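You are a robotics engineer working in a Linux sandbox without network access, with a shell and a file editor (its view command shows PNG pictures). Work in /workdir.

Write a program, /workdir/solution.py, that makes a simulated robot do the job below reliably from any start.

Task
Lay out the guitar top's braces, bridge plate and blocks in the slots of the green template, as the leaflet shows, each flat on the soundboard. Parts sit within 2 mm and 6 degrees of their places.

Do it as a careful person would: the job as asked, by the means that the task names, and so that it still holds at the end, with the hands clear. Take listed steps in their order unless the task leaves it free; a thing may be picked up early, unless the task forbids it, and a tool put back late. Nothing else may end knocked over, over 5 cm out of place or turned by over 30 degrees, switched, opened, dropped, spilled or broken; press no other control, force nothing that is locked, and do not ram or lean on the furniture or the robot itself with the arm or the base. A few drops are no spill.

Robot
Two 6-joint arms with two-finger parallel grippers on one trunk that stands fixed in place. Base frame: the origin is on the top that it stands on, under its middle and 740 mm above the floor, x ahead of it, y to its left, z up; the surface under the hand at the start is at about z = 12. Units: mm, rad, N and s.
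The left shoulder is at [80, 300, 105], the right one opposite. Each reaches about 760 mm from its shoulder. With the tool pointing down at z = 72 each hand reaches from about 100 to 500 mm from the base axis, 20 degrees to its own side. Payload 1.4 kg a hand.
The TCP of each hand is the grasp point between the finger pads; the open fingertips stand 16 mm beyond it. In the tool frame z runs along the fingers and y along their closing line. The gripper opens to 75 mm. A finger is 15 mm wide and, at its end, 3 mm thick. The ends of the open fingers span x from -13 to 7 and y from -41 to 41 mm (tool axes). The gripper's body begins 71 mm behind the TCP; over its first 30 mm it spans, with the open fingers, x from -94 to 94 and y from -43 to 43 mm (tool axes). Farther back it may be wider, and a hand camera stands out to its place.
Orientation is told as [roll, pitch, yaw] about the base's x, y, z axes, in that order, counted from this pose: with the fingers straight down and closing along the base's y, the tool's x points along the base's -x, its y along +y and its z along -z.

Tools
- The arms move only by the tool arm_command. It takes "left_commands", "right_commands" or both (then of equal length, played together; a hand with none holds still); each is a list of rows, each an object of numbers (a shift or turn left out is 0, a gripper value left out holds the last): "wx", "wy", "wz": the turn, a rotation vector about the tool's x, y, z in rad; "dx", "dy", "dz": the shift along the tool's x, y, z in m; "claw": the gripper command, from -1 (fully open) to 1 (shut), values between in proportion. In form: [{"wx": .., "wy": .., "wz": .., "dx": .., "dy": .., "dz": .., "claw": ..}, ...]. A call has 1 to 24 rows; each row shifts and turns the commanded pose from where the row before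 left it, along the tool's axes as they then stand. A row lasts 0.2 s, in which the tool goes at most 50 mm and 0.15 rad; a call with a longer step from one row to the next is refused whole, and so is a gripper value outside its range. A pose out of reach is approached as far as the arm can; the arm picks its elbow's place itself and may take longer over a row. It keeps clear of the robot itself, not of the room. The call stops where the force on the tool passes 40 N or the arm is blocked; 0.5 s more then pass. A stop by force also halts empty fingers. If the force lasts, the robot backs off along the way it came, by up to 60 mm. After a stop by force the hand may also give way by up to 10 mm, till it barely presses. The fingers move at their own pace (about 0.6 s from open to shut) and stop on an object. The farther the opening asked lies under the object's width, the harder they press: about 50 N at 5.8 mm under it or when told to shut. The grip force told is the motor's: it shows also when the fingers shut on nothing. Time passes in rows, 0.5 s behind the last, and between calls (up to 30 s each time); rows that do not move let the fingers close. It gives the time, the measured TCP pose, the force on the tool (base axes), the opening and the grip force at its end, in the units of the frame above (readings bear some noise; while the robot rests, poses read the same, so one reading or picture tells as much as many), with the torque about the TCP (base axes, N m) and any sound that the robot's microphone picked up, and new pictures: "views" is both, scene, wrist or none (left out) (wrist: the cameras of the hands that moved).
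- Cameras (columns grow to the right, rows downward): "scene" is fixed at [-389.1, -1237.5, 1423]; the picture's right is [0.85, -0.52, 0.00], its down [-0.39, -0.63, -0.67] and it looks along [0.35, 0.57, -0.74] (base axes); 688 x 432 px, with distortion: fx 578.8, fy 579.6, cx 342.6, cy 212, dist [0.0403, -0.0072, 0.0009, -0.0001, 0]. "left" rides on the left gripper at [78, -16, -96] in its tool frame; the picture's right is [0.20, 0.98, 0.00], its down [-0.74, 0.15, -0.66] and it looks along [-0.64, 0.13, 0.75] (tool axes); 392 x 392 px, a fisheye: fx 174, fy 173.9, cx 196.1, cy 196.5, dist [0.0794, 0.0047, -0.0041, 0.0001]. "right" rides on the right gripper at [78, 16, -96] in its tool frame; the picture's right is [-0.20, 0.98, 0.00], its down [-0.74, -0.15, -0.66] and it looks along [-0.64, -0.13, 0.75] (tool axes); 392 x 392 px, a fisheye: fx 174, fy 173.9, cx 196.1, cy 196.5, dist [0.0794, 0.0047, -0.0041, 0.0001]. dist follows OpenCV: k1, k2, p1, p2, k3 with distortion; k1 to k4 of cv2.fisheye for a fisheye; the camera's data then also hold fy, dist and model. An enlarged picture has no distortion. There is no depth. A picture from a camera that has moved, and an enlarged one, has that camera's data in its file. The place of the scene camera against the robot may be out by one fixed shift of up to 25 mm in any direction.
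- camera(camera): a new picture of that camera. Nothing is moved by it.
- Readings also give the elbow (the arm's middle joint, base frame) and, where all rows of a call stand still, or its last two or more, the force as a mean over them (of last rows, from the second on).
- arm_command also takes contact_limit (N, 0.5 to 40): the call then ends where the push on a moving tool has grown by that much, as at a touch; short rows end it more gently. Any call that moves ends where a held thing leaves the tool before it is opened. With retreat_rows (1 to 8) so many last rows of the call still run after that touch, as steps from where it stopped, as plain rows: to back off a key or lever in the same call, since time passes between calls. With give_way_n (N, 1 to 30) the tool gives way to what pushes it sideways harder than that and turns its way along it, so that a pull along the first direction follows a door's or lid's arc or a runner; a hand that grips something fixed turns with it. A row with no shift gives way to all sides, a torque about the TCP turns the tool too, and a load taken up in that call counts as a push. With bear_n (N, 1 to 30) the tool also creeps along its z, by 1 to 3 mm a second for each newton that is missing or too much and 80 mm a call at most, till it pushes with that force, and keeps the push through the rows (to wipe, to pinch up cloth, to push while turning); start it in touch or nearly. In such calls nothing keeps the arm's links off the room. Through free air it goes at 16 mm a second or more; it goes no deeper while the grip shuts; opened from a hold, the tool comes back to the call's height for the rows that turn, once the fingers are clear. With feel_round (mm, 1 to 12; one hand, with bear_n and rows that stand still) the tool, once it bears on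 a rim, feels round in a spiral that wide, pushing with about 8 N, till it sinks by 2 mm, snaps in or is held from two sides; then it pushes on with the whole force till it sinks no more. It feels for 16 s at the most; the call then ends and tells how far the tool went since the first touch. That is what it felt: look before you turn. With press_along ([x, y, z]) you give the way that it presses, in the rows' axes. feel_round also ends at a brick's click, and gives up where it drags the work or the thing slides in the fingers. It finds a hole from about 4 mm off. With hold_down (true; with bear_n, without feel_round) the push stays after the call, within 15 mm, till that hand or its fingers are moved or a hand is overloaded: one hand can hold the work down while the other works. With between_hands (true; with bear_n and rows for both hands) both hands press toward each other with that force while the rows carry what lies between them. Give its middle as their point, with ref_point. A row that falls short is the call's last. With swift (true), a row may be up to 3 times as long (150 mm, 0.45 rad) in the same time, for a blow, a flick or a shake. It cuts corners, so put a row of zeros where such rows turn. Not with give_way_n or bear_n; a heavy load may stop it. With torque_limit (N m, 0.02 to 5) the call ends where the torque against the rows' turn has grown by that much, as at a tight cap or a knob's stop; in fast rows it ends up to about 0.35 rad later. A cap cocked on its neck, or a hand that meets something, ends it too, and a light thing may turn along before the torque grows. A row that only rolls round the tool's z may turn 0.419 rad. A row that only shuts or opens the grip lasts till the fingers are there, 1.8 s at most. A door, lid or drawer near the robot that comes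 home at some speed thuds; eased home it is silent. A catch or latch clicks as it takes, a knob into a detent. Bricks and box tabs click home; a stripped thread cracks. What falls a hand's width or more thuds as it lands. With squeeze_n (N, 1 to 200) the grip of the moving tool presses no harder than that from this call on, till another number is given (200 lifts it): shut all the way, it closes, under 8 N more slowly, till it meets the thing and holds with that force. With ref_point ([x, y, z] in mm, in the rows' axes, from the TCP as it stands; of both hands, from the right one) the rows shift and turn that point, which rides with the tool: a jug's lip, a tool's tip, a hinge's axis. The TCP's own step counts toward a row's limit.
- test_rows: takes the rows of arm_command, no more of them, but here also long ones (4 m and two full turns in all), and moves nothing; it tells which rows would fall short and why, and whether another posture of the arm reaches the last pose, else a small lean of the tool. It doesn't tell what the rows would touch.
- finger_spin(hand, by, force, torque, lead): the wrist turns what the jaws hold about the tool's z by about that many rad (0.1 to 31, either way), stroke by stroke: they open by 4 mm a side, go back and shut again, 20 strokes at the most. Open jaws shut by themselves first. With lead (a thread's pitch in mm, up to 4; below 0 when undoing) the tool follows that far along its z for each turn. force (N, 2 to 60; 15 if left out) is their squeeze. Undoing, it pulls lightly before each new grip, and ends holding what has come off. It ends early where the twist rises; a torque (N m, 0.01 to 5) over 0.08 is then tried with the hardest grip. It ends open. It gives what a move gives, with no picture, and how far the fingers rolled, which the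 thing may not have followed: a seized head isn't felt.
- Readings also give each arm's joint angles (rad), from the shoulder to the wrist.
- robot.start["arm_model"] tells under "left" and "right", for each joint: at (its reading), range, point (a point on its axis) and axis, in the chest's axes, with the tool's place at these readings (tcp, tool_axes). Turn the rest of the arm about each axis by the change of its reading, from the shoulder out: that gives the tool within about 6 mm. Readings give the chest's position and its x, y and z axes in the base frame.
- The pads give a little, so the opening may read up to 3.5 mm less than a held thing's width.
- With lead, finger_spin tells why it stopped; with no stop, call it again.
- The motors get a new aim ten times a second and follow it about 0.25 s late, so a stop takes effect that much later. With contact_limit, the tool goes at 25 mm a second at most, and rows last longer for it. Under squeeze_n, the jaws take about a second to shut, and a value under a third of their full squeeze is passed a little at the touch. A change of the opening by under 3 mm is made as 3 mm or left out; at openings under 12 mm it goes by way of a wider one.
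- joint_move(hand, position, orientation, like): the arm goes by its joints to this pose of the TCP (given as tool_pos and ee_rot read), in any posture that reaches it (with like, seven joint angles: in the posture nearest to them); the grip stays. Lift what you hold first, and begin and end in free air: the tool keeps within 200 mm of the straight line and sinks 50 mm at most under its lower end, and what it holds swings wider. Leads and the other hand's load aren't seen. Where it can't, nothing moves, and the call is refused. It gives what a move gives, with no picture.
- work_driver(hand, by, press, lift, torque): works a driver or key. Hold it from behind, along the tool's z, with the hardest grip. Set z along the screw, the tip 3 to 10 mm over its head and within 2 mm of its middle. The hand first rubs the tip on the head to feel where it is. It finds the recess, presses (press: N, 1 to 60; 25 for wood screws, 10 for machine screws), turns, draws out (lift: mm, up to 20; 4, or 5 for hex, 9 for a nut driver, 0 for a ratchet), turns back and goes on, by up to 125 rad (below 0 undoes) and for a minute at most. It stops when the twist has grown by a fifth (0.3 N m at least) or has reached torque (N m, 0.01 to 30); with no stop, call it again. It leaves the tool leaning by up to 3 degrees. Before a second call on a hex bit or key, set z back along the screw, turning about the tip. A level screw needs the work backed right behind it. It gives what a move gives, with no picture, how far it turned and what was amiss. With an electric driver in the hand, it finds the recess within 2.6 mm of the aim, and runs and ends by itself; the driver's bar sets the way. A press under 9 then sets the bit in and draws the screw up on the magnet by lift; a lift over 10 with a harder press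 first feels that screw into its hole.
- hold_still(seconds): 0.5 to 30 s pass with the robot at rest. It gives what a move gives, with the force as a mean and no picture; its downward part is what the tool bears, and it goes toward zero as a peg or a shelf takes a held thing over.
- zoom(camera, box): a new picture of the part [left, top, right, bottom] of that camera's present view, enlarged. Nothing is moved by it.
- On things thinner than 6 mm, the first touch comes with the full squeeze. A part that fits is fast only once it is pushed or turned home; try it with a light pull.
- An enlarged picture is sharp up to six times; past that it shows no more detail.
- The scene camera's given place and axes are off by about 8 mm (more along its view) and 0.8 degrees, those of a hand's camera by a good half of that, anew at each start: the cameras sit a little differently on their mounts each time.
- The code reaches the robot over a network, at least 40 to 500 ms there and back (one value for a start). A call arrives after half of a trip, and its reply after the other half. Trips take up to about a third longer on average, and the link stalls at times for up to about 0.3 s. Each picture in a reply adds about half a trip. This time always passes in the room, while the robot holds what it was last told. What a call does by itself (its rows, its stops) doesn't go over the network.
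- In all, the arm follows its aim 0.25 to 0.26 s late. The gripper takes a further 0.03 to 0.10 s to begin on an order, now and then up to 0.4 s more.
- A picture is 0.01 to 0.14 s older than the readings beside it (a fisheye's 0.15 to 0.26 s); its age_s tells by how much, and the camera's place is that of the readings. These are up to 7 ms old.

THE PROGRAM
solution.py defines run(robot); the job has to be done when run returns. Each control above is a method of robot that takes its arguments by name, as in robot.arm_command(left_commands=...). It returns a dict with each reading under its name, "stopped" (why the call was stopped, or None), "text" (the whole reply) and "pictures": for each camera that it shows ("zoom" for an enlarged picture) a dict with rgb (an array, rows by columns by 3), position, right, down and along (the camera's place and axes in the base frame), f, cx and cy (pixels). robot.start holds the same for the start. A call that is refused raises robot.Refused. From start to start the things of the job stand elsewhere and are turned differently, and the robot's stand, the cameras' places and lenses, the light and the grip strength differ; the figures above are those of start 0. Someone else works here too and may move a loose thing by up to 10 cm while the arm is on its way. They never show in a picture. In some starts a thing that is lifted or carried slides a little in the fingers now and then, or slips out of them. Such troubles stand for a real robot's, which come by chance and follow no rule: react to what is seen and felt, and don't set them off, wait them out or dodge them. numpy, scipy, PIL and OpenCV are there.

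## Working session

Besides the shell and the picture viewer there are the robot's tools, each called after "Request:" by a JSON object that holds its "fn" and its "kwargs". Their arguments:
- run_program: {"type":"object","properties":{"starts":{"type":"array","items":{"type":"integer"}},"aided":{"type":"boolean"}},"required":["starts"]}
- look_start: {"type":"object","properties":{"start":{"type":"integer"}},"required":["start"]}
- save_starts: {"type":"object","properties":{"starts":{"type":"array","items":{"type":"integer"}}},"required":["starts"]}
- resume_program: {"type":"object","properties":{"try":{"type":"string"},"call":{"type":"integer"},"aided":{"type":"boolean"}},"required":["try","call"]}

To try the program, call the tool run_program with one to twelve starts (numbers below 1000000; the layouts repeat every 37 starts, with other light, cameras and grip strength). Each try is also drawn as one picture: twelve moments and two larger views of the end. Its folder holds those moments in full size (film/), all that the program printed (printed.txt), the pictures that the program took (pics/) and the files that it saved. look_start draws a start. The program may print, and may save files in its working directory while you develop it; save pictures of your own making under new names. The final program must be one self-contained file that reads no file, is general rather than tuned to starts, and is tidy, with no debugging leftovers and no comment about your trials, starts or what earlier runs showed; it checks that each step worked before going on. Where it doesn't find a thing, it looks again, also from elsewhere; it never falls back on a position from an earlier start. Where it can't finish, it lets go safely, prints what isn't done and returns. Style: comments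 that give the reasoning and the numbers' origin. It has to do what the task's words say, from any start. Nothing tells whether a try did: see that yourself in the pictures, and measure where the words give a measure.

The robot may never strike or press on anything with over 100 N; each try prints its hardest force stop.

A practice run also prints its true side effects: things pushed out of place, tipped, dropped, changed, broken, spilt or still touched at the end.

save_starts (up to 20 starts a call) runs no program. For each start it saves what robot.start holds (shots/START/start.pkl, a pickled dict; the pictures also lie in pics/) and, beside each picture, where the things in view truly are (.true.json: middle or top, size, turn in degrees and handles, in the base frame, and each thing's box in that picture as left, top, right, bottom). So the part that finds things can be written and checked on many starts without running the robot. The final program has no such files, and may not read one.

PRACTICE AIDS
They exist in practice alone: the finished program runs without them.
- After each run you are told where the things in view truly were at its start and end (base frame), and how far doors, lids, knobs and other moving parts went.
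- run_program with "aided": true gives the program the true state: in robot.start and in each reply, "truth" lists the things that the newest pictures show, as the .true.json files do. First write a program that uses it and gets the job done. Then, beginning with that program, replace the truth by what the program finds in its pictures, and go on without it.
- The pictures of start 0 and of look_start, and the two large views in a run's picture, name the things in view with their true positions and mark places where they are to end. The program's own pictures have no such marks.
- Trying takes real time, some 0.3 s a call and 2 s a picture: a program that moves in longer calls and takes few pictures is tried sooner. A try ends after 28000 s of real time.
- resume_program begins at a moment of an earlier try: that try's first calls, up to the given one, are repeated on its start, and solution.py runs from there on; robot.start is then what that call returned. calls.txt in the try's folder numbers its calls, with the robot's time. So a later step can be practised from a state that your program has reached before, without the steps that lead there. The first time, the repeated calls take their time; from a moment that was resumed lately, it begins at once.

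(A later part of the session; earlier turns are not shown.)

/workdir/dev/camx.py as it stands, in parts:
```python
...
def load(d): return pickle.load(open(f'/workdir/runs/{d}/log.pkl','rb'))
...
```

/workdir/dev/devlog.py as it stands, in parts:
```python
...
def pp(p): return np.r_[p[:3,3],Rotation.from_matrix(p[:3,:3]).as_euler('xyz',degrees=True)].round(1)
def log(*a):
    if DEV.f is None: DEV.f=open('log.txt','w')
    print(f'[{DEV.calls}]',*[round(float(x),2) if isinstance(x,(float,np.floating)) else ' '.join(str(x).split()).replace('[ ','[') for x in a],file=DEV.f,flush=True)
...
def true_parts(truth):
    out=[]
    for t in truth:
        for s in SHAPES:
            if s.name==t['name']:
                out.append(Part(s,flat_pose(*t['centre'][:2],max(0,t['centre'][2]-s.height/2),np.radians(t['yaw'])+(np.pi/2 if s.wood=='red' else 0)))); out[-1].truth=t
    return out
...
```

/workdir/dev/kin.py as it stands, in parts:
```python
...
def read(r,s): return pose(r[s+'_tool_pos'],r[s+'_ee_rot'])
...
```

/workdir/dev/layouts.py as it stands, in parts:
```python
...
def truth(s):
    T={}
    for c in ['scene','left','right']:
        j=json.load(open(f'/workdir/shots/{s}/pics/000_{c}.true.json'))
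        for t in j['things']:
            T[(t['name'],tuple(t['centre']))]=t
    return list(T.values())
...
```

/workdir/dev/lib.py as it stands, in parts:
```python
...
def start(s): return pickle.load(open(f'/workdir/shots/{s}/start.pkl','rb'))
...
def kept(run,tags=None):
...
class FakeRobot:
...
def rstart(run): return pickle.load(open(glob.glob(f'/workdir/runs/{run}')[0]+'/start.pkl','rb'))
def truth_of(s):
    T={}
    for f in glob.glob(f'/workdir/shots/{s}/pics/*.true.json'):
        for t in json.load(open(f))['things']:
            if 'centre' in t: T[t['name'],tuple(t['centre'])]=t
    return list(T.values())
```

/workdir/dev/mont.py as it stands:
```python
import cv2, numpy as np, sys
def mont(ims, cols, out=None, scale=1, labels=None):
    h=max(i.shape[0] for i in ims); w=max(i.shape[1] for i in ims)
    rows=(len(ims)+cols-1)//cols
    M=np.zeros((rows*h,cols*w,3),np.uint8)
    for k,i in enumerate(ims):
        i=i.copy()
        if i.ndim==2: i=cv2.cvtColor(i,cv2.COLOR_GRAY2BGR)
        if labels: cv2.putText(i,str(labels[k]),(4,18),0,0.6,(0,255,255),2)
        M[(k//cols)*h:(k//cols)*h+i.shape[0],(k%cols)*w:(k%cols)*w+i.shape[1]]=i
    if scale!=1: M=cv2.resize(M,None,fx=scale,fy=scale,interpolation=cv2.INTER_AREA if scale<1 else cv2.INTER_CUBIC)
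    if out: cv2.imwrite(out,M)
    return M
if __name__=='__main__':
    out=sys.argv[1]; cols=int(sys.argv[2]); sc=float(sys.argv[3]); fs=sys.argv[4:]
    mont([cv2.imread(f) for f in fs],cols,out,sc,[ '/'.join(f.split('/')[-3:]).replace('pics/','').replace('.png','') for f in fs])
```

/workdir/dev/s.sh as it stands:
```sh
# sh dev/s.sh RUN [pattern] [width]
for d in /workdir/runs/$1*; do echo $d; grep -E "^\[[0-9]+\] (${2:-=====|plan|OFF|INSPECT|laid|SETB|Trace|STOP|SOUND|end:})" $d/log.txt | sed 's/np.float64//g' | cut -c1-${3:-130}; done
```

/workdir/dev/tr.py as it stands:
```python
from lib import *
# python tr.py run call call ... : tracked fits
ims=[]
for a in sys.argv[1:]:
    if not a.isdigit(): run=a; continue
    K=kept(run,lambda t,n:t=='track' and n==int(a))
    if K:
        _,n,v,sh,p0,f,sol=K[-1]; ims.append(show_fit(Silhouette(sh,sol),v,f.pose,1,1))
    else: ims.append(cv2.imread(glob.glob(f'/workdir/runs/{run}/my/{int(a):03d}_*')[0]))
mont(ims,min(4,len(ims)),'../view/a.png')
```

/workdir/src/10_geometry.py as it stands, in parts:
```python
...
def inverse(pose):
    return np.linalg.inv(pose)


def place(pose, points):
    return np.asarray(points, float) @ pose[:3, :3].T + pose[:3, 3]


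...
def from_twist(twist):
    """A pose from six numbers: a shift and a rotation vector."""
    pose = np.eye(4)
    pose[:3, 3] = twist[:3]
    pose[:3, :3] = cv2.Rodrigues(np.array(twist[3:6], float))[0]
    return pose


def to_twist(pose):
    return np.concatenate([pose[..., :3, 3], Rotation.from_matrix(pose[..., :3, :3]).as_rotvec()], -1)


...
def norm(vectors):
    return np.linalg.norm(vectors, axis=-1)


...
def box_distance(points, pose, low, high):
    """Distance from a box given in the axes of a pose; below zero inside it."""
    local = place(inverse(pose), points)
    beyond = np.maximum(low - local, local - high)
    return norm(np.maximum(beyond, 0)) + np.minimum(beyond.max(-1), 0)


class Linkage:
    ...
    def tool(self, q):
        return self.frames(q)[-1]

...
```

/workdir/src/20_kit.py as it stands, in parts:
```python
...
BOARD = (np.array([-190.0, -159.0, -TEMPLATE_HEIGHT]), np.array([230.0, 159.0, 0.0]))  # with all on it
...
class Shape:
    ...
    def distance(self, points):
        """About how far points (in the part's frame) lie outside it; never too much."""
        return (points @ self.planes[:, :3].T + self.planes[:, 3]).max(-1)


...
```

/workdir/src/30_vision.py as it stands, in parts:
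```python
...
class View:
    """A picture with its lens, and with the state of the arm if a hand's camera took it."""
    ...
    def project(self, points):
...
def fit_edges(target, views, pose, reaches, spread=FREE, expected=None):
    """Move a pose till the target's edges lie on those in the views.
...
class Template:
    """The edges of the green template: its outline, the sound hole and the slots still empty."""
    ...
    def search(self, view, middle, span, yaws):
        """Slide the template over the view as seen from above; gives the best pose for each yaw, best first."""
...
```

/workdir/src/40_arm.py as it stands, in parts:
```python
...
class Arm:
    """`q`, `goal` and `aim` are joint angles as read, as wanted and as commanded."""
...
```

```bash
cd /workdir/dev; df -h /workdir | tail -1; rm -f ../view/a.png; sh s.sh 024 "SETB|STOP" 90 | grep -v -E "short finger|does not go"; python tr.py 024_start0 1041 1044 1242 1245 170 2017 2055 1756
```

```text
/dev/vda        252G  4.6G   77G   6% /
/workdir/runs/024_start0
[170] SETBACK the flat brace is not where it was
[243] SETBACK the left arm does not reach that far
[347] SETBACK the fingers missed the bridge plate
[1756] SETBACK the long finger brace is not where it was
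[1893] SETBACK the long finger brace is not where it was
[2638] SETBACK the fingers missed the transverse bar
[2657] SETBACK the fingers missed the transverse bar
[2675] SETBACK the transverse bar is not where it was
[2697] SETBACK the fingers missed the transverse bar
/workdir/runs/024_start7
[308] STOPPED stopped in row 3 (right hand): the held thing left the tool; the commanded p
[308] SETBACK the right arm was stopped: stopped in row 3 (right hand): the held thing lef
[498] SETBACK the bridge plate is not where it was
[535] SETBACK the bridge plate is not where it was
[691] SETBACK the bridge plate is not where it was
[730] SETBACK the bridge plate is not where it was
[755] SETBACK the fingers missed the bridge plate
[1066] SETBACK the upper cross brace did not come down on the bench
[1302] SETBACK the right arm was stopped: row 2 (row 2: the arm would meet the robot's bod
[1305] SETBACK the right arm was stopped: row 1 (row 1: the arm would meet the robot's bod
[1308] SETBACK the right arm was stopped: row 1 (row 1: the arm would meet the robot's bod
[1311] SETBACK the right arm was stopped: row 1 (row 1: the arm would meet the robot's bod
[2723] SETBACK the template does not show
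[2757] SETBACK the neck block is not where it was
[2787] SETBACK the neck block is not where it was
[2821] SETBACK the neck block is not where it was
[2854] SETBACK the neck block is not where it was
[2858] STOPPED stopped in row 8 (right hand): the force on the tool passed its limit at 40
[2858] SETBACK the right arm was stopped: stopped in row 8 (right hand): the force on the 
[2885] SETBACK the neck block is not where it was
[2914] SETBACK the end block is not where it was
[2974] SETBACK the end block is not where it was
```

View /workdir/view/a.png

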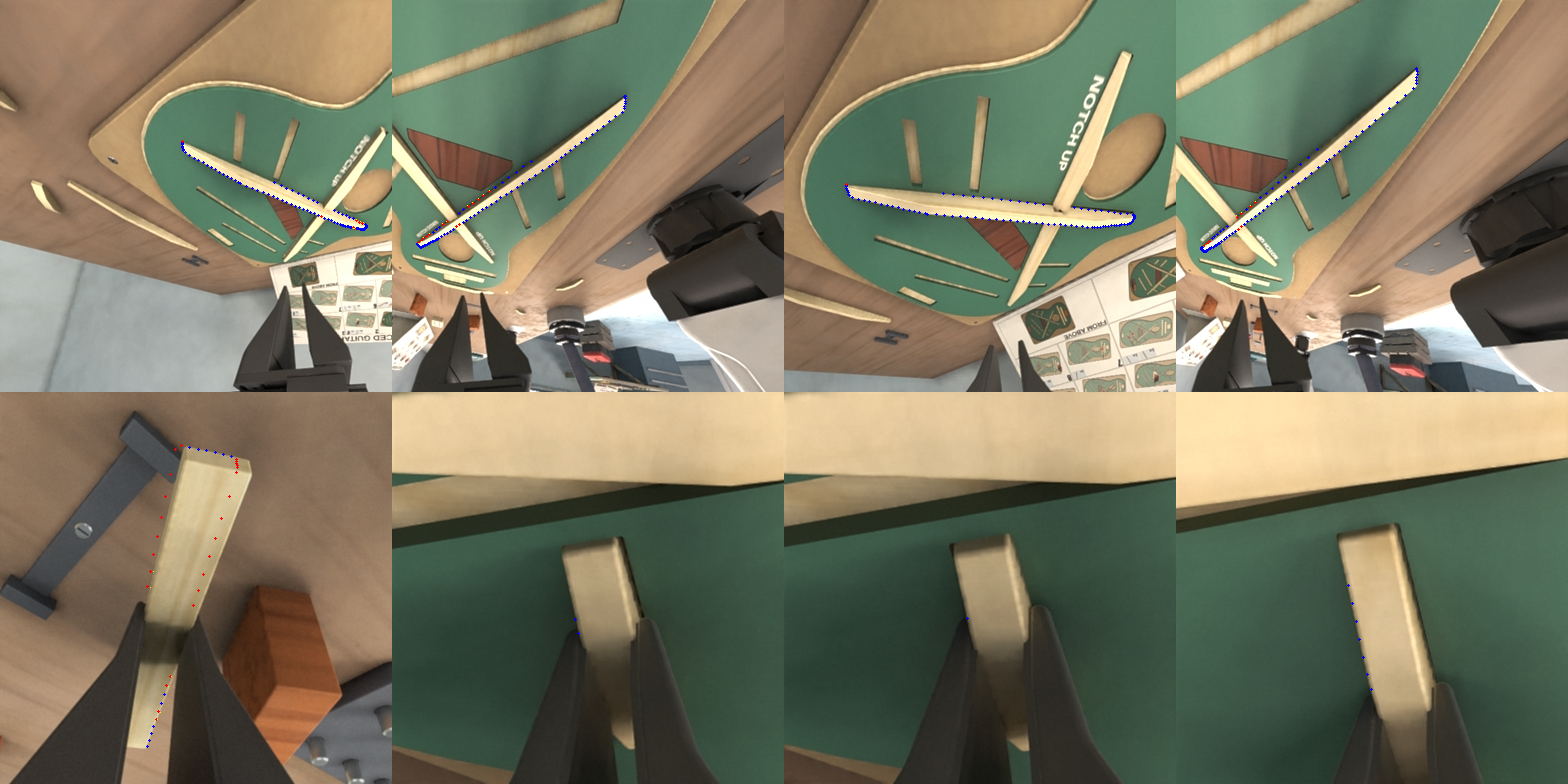

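```bash
cd /workdir/dev; cat > w.sh <<'E'
# sh w.sh RUN from to [exclude]
awk -F'[][]' -v a=$2 -v b=$3 '$2>=a && $2<=b' /workdir/runs/$1/log.txt | grep -v -E "box|CHECKP${4:+|$4}" | sed 's/dq \[[^]]*\]//; s/np.float64//g' | cut -c1-${5:-120}
E
sh w.sh 024_start0 340 347 ; sh w.sh 024_start7 303 309 ; sh w.sh 024_start7 2854 2858 "" 250;  sh w.sh 024_start7 1060 1066; rm -f ../view/a.png; python tr.py 024_start0 $(sh w.sh 024_start0 331 347 | grep track | tail -1 | sed 's/^\[\([0-9]*\)\].*/\1/') $(sh w.sh 024_start0 2620 2638 | grep track | tail -1 | sed 's/^\[\([0-9]*\)\].*/\1/') 024_start7 498 691 2723 2757 2854 2914
```

```text
[340] glide off [0.5 -1.6 0.9]  F [7.4 -5.8 1.6]
[341] glide off [0.2 -1. 0.6]  F [7.4 -6.7 1.3]
[342] glide off [0.6 -1.3 1.8]  F [3.7 -3.3 1.1]
[343] glide off [0.6 -1.2 1.5]  F [6.3 -5.8 1.1]
[344] glide off [-0.6 -1.2 0.3]  F [6.6 -5.5 0.3]
[345] glide off [0.1 -2.1 1.3]  F [3.9 -2.9 1.9]
[346] glide off [0.2 -1. 2.5]  F [-4.4 2.1 -2.5]
[347] shut 0.0 [0. -1.5 -2.8 0.1 -0.3 -0.2] 33.0
[347] SETBACK the fingers missed the bridge plate
[347] ===== 1 bridge plate
[303] glide off [0.3 0.4 0. ]  F [-0.6 0.2 2.5]
[304] glide off [-0.1 1.2 0.4]  F [0.3 -0.9 3.2]
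[305] glide off [0. 0.8 1.8]  F [4.6 3.6 7.9]
[305] floor at 0.78 part 0.65
[306] glide off [0.9 -0.4 2.4]  F [-2.8 -4.1 -0.6]
[307] shut 13.7 [-0.9 0.1 -2.3 -0.3 -0.4 0.3] 55.2
[308] STOPPED stopped in row 3 (right hand): the held thing left the tool; the commanded pose is now the measured one
[308] stop stopped in row 3 (right hand): the held thing left the tool; the commanded pose is now the measured one
[308] SETBACK the right arm was stopped: stopped in row 3 (right hand): the held thing left the tool; the commanded pose
[308] ===== 0 flat brace
[309] glide off [-0.1 -0. -0. ]  F [0.2 0.5 1.6]
[2854] track neck block 0.59 16 [-0.2 -0. 0. -0. 0.2 0. ] z 15.44
[2854] SETBACK the neck block is not where it was
[2854] ===== 11 neck block
[2857] settle [-0.14 -1.16 0.81 0.2 -0.08 -0.08]
[2858] STOPPED stopped in row 8 (right hand): the force on the tool passed its limit at 40 N (the readings are from after the stop); the commanded pose is now the measured one
[2858] stop stopped in row 8 (right hand): the force on the tool passed its limit at 40 N (the readings are from after the stop); the commanded pose is now the measured one
[2858] SETBACK the right arm was stopped: stopped in row 8 (right hand): the force on the tool passed its limit at 40 N (the readings are from after the stop); the commanded pose is now the measured one
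[2858] ===== 11 neck block
[2858] explore [170. -70. 0.]
[1060] glide off [1.9 3. 2.8]  F [-3.9 -2.8 1.6]
[1061] glide off [0.8 3.9 3.1]  F [1.3 0.5 2.6]
[1062] glide off [0.6 3.8 4.1]  F [0.8 0.9 2.7]
[1063] glide off [0.5 4.2 4.8]  F [-3.5 -2.3 2. ]
[1064] glide off [0.1 4.6 5.9]  F [-1.7 -2.5 2.8]
[1065] glide off [-0.5 5.4 6.5]  F [0.2 -1.5 3.2]
[1066] glide off [-1.1 6. 7. ]  F [-1.7 -1.6 2.7]
[1066] laid False [6. -3.4 -1.4 -0.4 -1.8 -0.3]
[1066] SETBACK the upper cross brace did not come down on the bench
[1066] ===== 3 upper cross brace
```

View /workdir/view/a.png

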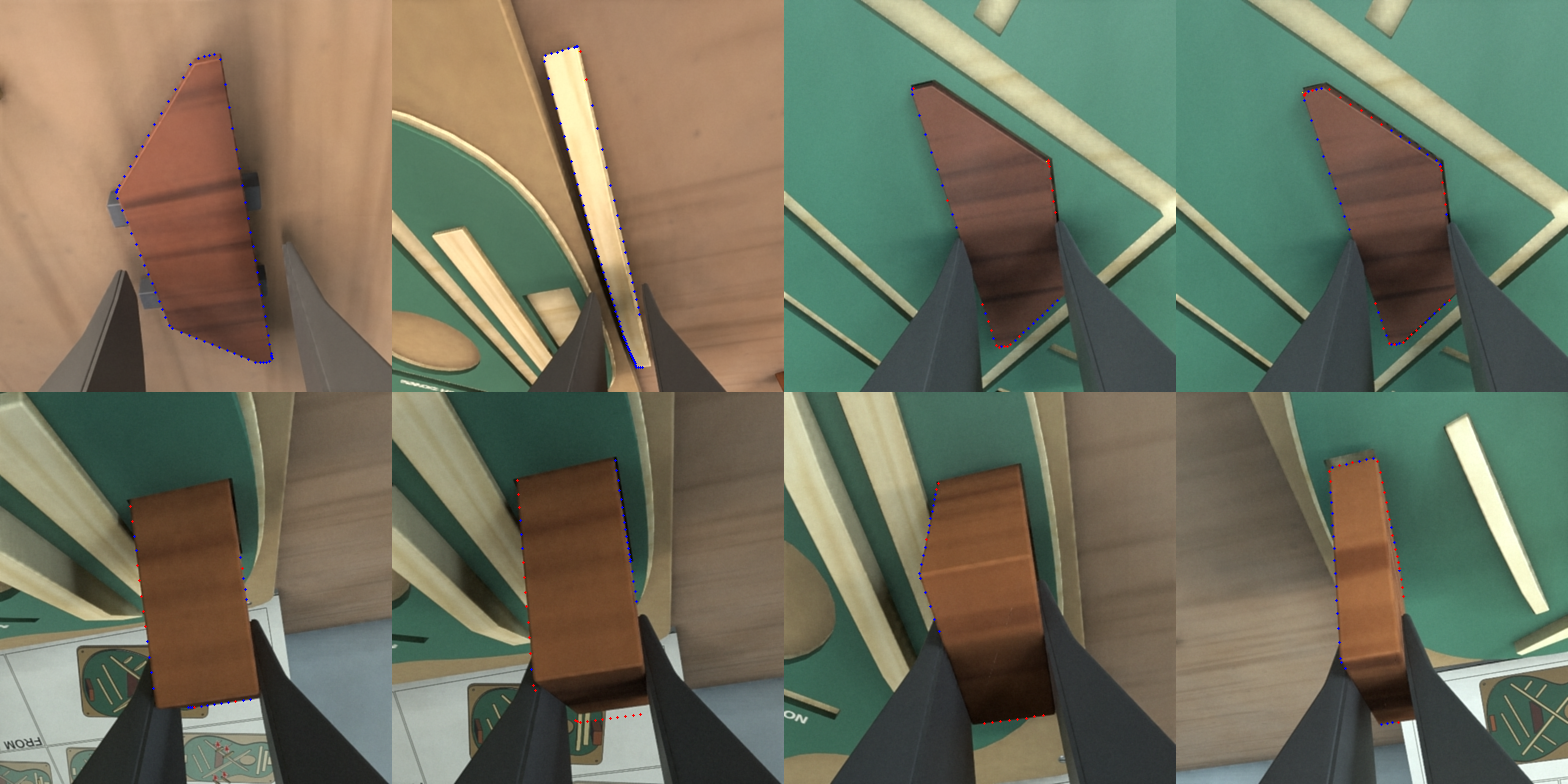

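```bash
cd /workdir/dev; python - <<'E'
import re,numpy as np
np.set_printoptions(suppress=True,precision=2,linewidth=150)
for r in ('024_start0','024_start7'):
    L=open(f'../runs/{r}/log.txt').read().splitlines()
    num=lambda l:[float(x) for x in re.findall(r'-?\d+\.?\d*',l)]
    S=np.array([num(l) for l in L if '] sight' in l]); S=S[S[:,0]>160]
    print(len(S),'pct',np.percentile(S[:,1:],[1,10,50,90,99],axis=0)); print(S[np.argsort(S[:,1])[:5]]); print(S[np.argsort(S[:,2])[:3]])
    G=np.array([num(l)[:10] for l in L if '] glide off' in l]); print('glide',np.percentile(G[:,1:],[5,25,50,75,95],axis=0))
    T=np.array([num(l) for l in L if '] settle' in l]); print('settle',np.percentile(T[:,1:],[1,10,50,90,99],axis=0))
    print([tuple(num(l)[1:]) for l in L if 'floor at' in l][:40])
E
sh w.sh 024_start7 2700 2723 "glide|side|end|home"
```

```text
311 pct [[  0.67 160.1   -1.43  -3.13  -2.46  -0.61  -0.59  -0.46]
 [  0.75 244.    -0.42  -1.34  -0.87  -0.33  -0.27  -0.38]
 [  0.84 545.     1.21  -0.45   0.26   0.03  -0.09  -0.19]
 [  0.91 752.     2.74   0.31   0.95   0.28   0.14  -0.02]
 [  0.92 791.6    4.05   1.88   1.88   0.53   0.38   0.13]]
[[1841.      0.66  241.      2.65   -1.33   -0.16   -0.36   -0.32   -0.28]
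 [1044.      0.66  498.      2.81    2.53   -0.23    0.58   -0.58   -0.32]
 [1245.      0.66  466.      2.94    1.94   -0.42    0.53   -0.56   -0.33]
 [1942.      0.67  245.      2.82   -1.15   -0.11   -0.42   -0.32   -0.39]
 [1861.      0.67  244.      2.44   -1.25   -0.42   -0.33   -0.24   -0.42]]
[[2450.      0.87  148.     -0.66    0.12    1.7     0.42    0.37   -0.05]
 [2438.      0.89  151.     -0.21    0.12    1.62    0.45    0.34   -0.19]
 [2428.      0.89  156.      0.14    0.34    1.67    0.41    0.43   -0.19]]
glide [[ -2.8   -3.7   -1.2   -4.   -12.   -12.   -20.55 -21.    -8.  ]
 [ -0.8   -0.9   -0.18  -1.    -5.    -4.    -5.    -3.    -3.  ]
 [ -0.     0.     0.7    0.    -2.    -1.     0.     0.    -1.  ]
 [  1.     0.8    1.68   2.     1.     3.     5.     2.     2.  ]
 [  5.5    3.7    5.3    5.     5.    10.    20.    15.     7.  ]]
settle [[-2.56 -2.2  -2.19 -0.59 -0.57 -0.38]
 [-1.11 -1.11 -1.09 -0.23 -0.23 -0.19]
 [ 0.01  0.    0.01 -0.02  0.01  0.  ]
 [ 1.29  1.19  1.35  0.17  0.23  0.2 ]
 [ 2.98  2.09  2.77  0.62  0.52  0.34]]
[(-2.43, 5.19), (0.63, 0.82), (0.5, 0.99), (0.8, 1.8), (0.29, 1.14), (-0.15, 0.93), (-0.61, 0.81), (-0.15, 0.6), (-0.67, 1.94), (0.67, 1.16), (3.12, -1.7), (0.29, 19.06), (2.49, -1.22), (0.6, 19.38), (1.21, -0.13), (2.48, -1.01), (-0.59, 1.3), (-0.16, 0.63), (-0.22, 0.8), (-1.43, 2.8), (0.97, -0.91), (-0.62, 1.66), (0.18, 0.09), (0.56, 0.17), (-0.19, 0.24), (-0.33, 0.22), (-0.18, 0.35), (-0.49, 0.25), (-0.19, 0.59), (-0.24, 0.22), (-0.47, 0.21), (0.4, 0.7), (-2.12, 3.47), (9.56, 0.92), (12.27, 0.76), (12.09, 1.21)]
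300 pct [[  0.77 142.99  -1.58  -2.58  -2.21  -0.55  -0.5   -0.43]
 [  0.83 191.    -0.92  -1.15  -1.16  -0.28  -0.28  -0.25]
 [  0.91 480.     0.27  -0.07   0.02   0.    -0.01  -0.01]
 [  0.96 821.1    1.81   0.83   0.93   0.18   0.22   0.16]
 [  0.96 902.05   2.76   1.45   1.49   0.3    0.42   0.23]]
[[ 224.      0.74  467.     -0.53   -2.02    1.63    0.23    0.01   -0.15]
 [2781.      0.76  181.     -0.27    0.06    0.93   -0.08    0.26   -0.15]
 [2879.      0.76  177.     -0.91   -0.18    0.35   -0.04    0.29   -0.05]
 [1621.      0.77  184.     -0.22    0.53   -0.08   -0.04   -0.21    0.04]
 [1479.      0.77  299.     -0.     -1.46   -0.75   -0.17   -0.15   -0.21]]
[[2723.      0.94   93.      0.56   -0.13   -0.88   -0.42   -0.11    0.13]
 [2717.      0.82  107.     -0.81   -0.88   -0.43   -0.03    0.3     0.01]
 [2751.      0.84  142.     -0.18   -0.86   -0.01   -0.07    0.35    0.01]]
glide [[ -3.1  -3.2  -1.2  -5.  -10.  -11.  -18.  -19.   -8. ]
 [ -0.8  -0.6  -0.1  -1.   -5.   -4.   -4.   -3.   -4. ]
 [  0.    0.2   0.6   1.   -2.   -1.    0.    0.   -1. ]
 [  0.9   1.    1.7   2.    1.    3.    5.    3.    2. ]
 [  5.2   4.1   4.5   5.    5.    8.   19.4  18.    7. ]]
settle [[-2.75 -3.02 -2.14 -0.53 -0.5  -0.39]
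 [-1.46 -1.23 -1.06 -0.23 -0.2  -0.22]
 [-0.15  0.18  0.11 -0.   -0.01  0.  ]
 [ 1.53  1.11  1.32  0.2   0.21  0.21]
 [ 3.06  2.43  3.24  0.57  0.48  0.37]]
[(0.96, 0.42), (0.29, 0.86), (0.78, 0.65), (0.42, 1.54), (-0.05, 0.35), (0.22, 0.83), (0.44, 0.96), (-0.15, 1.39), (-0.37, 1.63), (-0.95, 1.42), (0.18, 1.4), (0.78, 0.76), (0.15, 1.43), (0.88, 19.89), (2.28, -0.42), (0.33, 19.02), (1.24, 0.43), (-0.78, -0.02), (-0.06, 0.96), (0.03, 0.95), (-0.72, 1.16), (-0.72, 1.7), (0.17, 1.58), (-0.8, 1.52), (-0.58, 1.35), (-0.38, 1.21), (-0.56, 1.6), (-1.05, 0.22), (-0.85, 1.33), (0.08, 1.31), (-0.46, 1.89), (2.12, 17.77), (-1.56, 1.33), (0.27, 17.29), (0.04, 1.28), (-1.39, 1.65), (-0.3, 1.73)]
[2701] sight right 0.89 310 [1.07 -0.07 0.61 0.11 -0.48 -0.24]
[2701] track transverse bar 0.62 39 [-0.4 -0. 0.8 1.4 0.1 -0. ] z 15.81
[2701] INSPECT transverse bar [0.4 0.4 1. ]
[2701] ===== 11 neck block
[2702] plan direct neck block 1.85 right [27.3 0. 42.3 180. -45. 180. ]
[2705] settle [-1.91 1.02 0.51 0.09 0.03 0.12]
[2706] track neck block 1.0 78 [-4.4 0.9 -0.8 0.3 0.1 0.3] z 0.44
[2708] track neck block 1.0 78 [0.5 -1.8 -0.5 -0. 0.1 -0.1] z -0.02
[2710] shut 25.2 [-0.5 0.9 -0.4 -0.3 -0. 0.1] 54.4
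[2712] track neck block 0.98 56 [0.7 -0.1 0.1 0.1 0. -0. ] z 44.36
[2715] settle [3.22 0.29 -0.26 -0. 0.49 -0.33]
[2717] track neck block 0.72 41 [-0.1 0.1 0.1 0.2 0.2 -0.1] z 25.02
[2717] sight right 0.82 107 [-0.81 -0.88 -0.43 -0.03 0.3 0.01]
[2723] track neck block 0.67 20 [-0.2 -0. -0.1 0. -0. -0. ] z 14.87
[2723] sight right 0.94 93 [0.56 -0.13 -0.88 -0.42 -0.11 0.13]
[2723] SETBACK the template does not show
[2723] ===== 11 neck block
```

```bash
cd /workdir/dev; cat > t19.py <<'E'
from lib import *
import collections
for r in ('024_start0','024_start7'):
    K=kept(r,['send']); st=rstart(r); A={s:Arm(FakeRobot(st),s) for s in('left','right')}
    K=[k for k in K if k[2]=='right']; Lk=A['right'].linkage
    rows=[];n=0;way=0;rot=0;nr=0
    for _,c,side,a0,a1,q,aims,F,text in K:
        P=Lk.tool(np.vstack([a0,aims])); stp=to_twist(inverse(P[:-1])@P[1:]); n+=norm(stp).max()>1e-3; way+=norm(stp[:,:3]).sum(); nr+=(norm(stp)>1e-3).sum()
        if len(aims)==12 and abs(aims[0]-aims[1]).max()==0 and abs(aims[2]-aims[1]).max()>0:
            off=(Lk.tool(q)-Lk.tool(a1))[:3,3]; t=to_twist(inverse(Lk.tool(a1))@Lk.tool(q))
            trust=1 if norm(t*[1,1,1,200,200,200])>2.5 else .5
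            rows.append([n,way,nr,trust,*off,*(1000*t[3:])]); n=way=nr=0
    R=np.array(rows); 
    for tr in(.5,1):
        m=R[:-1,3]==tr; print(r,'trust',tr,m.sum(),[round(np.polyfit(R[:-1][m,i],R[1:][m,i],1)[0],2) for i in range(4,10)])
    for lo,hi in((0,5),(5,7),(7,9),(9,14),(14,99)):
        m=(R[:,0]>=lo)&(R[:,0]<hi); print(lo,hi,m.sum(),R[m,1].mean().round(),R[m,2].mean().round(),1.48*np.median(abs(R[m,4:]),0))
E
python t19.py
```

```text
024_start0 trust 0.5 186 [np.float64(-0.11), np.float64(-0.14), np.float64(-0.06), np.float64(-0.06), np.float64(-0.11), np.float64(-0.29)]
024_start0 trust 1 14 [np.float64(-0.49), np.float64(-0.5), np.float64(-0.36), np.float64(-0.38), np.float64(-0.44), np.float64(-0.69)]
0 5 0 nan nan [nan nan nan nan nan nan]
5 7 98 144.0 53.0 [0.99 0.72 0.93 2.28 2.77 2.29]
7 9 39 377.0 65.0 [0.88 0.41 0.7  1.94 2.33 2.54]
9 14 60 493.0 61.0 [1.03 0.68 1.12 3.33 2.82 2.78]
14 99 4 2189.0 155.0 [0.26 1.41 2.45 8.33 8.01 2.85]
024_start7 trust 0.5 186 [np.float64(-0.13), np.float64(0.02), np.float64(-0.23), np.float64(-0.0), np.float64(-0.07), np.float64(-0.14)]
024_start7 trust 1 45 [np.float64(-0.3), np.float64(-0.31), np.float64(-0.33), np.float64(0.02), np.float64(-0.17), np.float64(-0.49)]
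0 5 5 573.0 30.0 [2.04 1.07 1.94 4.33 4.29 5.5 ]
5 7 99 158.0 52.0 [0.96 0.84 0.76 2.04 3.   3.39]
7 9 50 441.0 66.0 [0.95 1.06 0.95 2.27 2.58 2.77]
9 14 73 464.0 63.0 [0.99 0.99 1.15 3.31 2.55 2.54]
14 99 5 2758.0 185.0 [1.25 1.34 0.79 8.4  3.4  0.99]/workdir/dev/t19.py:17: RuntimeWarning: Mean of empty slice.
  m=(R[:,0]>=lo)&(R[:,0]<hi); print(lo,hi,m.sum(),R[m,1].mean().round(),R[m,2].mean().round(),1.48*np.median(abs(R[m,4:]),0))
numpy/_core/_methods.py:144: RuntimeWarning: invalid value encountered in scalar divide
  ret = ret.dtype.type(ret / rcount)
numpy/_core/fromnumeric.py:3860: RuntimeWarning: Mean of empty slice.
  return _methods._mean(a, axis=axis, dtype=dtype,
numpy/_core/_methods.py:136: RuntimeWarning: invalid value encountered in divide
  ret = um.true_divide(
```

```bash
cd /workdir/dev; cat > t20.py <<'E'
from lib import *
T=Template(); out={}
for s in range(37):
    st=start(s); v=View(st['pictures']['scene'])
    tr=[t for t in json.load(open(f'/workdir/shots/{s}/pics/000_scene.true.json'))['things'] if 'box' in t and t['tilt']==0]
    P=true_parts(tr); C=np.array([place(p.pose,np.array(list(itertools.product((-.5,.5),(-.5,.5),(0,1))))*p.shape.size) for p in P]); B=np.array([p.truth['box'] for p in P],float)
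    p0=v.pose
    def res(x):
        v.pose=p0@from_twist(x); u=v.project(C); return np.r_[((u.min(1)+u.max(1))/2+.5-(B[:,:2]+B[:,2:])/2).ravel()/.4,x/[15,15,15,.02,.02,.02]]
    r=least_squares(res,np.zeros(6),x_scale='jac',loss='soft_l1'); res(r.x)
    g=T.search(v,(300,0),600,np.radians(np.r_[80:101:2,260:281:2]))[0]
    f=fit_edges(T,[v],g,(12,8,5,3),(20,20,.1,1e-4,1e-4,.1)); out[s]=f.pose
    parts=true_parts(truth_of(s)); gaps=[]
    for p in parts:
        mid=place(p.pose,[(x,y*p.shape.width/2,1) for x in(-8,8) for y in(-1,1)])
        gaps.append((round(float(box_distance(mid,f.pose,*BOARD).min())),p.shape.name,'board'))
        for o in parts:
            if o is not p: gaps.append((round(float(o.shape.distance(place(inverse(o.pose),mid)).min())),p.shape.name,o.shape.name))
    print(s,len(parts),pp(f.pose)[[0,1,5]],[g for g in sorted(gaps) if g[0]<18])
pickle.dump(out,open('templates.pkl','wb'))
E
python t20.py
```

```text
0 13 [ 355.1 -228.1  -90. ] [(4, 'transverse bar', 'board')]
1 13 [280.5 156.3 -78.8] [(-1, 'long tone bar', 'board'), (-1, 'upper cross brace', 'board')]
2 13 [ 305.9 -380.   -90.1] [(14, 'upper cross brace', 'board')]
3 13 [ 354.6 -231.6  -90. ] [(15, 'long finger brace', 'board')]
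4 13 [ 305.5 -178.7  -90. ] []
5 13 [ 355.  -329.8  -89.8] [(9, 'short tone bar', 'board')]
6 13 [ 355.  -228.8  -90. ] []
7 13 [ 355.2 -328.2  -90.1] [(16, 'short finger brace', 'board')]
8 13 [ 354.6 -230.9  -90. ] [(17, 'short finger brace', 'board')]
9 13 [ 354.9 -129.1  -89.9] []
10 13 [ 354.6 -229.9  -90. ] []
11 13 [ 354.9 -229.7  -90.1] [(3, 'lower cross brace', 'board'), (16, 'short finger brace', 'end block')]
12 11 [ 355.  -132.2  -90. ] [(16, 'long tone bar', 'board')]
13 13 [ 355.2 -230.8  -89.8] [(16, 'lower cross brace', 'board')]
14 13 [ 354.9 -230.6  -90. ] [(15, 'upper cross brace', 'board'), (17, 'lower cross brace', 'board')]
15 13 [ 355.4 -331.1  -90. ] [(6, 'upper cross brace', 'board')]
16 13 [ 356.1 -228.3  -89.7] [(10, 'upper cross brace', 'board'), (13, 'lower cross brace', 'board')]
17 13 [ 355.3 -232.2  -89.9] []
18 12 [ 354.8 -129.6  -89.7] [(6, 'lower cross brace', 'board')]
19 13 [ 356.5 -228.   -89.9] [(17, 'short finger brace', 'lower cross brace')]
20 13 [ 305.5 -179.8  -89.8] [(13, 'short finger brace', 'board')]
21 13 [ 355.4 -328.4  -90. ] []
22 13 [ 358.6 -330.4  -89.3] [(9, 'upper cross brace', 'board')]
23 13 [ 354.6 -329.6  -90. ] []
24 13 [ 355.  -229.4  -90. ] [(13, 'short finger brace', 'board')]
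25 13 [ 354.6 -230.1  -90. ] []
26 13 [ 355.1 -229.3  -90.1] [(14, 'lower cross brace', 'board'), (16, 'long finger brace', 'board')]
27 13 [ 355.7 -330.7  -89.9] []
28 13 [ 355.6 -229.   -89.8] [(11, 'long tone bar', 'board')]
29 13 [ 357.3 -228.4  -90. ] []
30 13 [ 356.1 -230.   -90.1] [(17, 'bridge plate', 'long finger brace')]
31 13 [355.6 -28.2 -90.1] []
32 12 [354.4 123.8 -90.6] [(13, 'lower cross brace', 'board')]
33 13 [ 307.1 -182.9  -90. ] [(6, 'upper cross brace', 'board')]
34 13 [ 354.9 -232.3  -90. ] []
35 13 [305.7 118.  -89.9] []
36 13 [ 354.9 -428.9  -89.9] []
```

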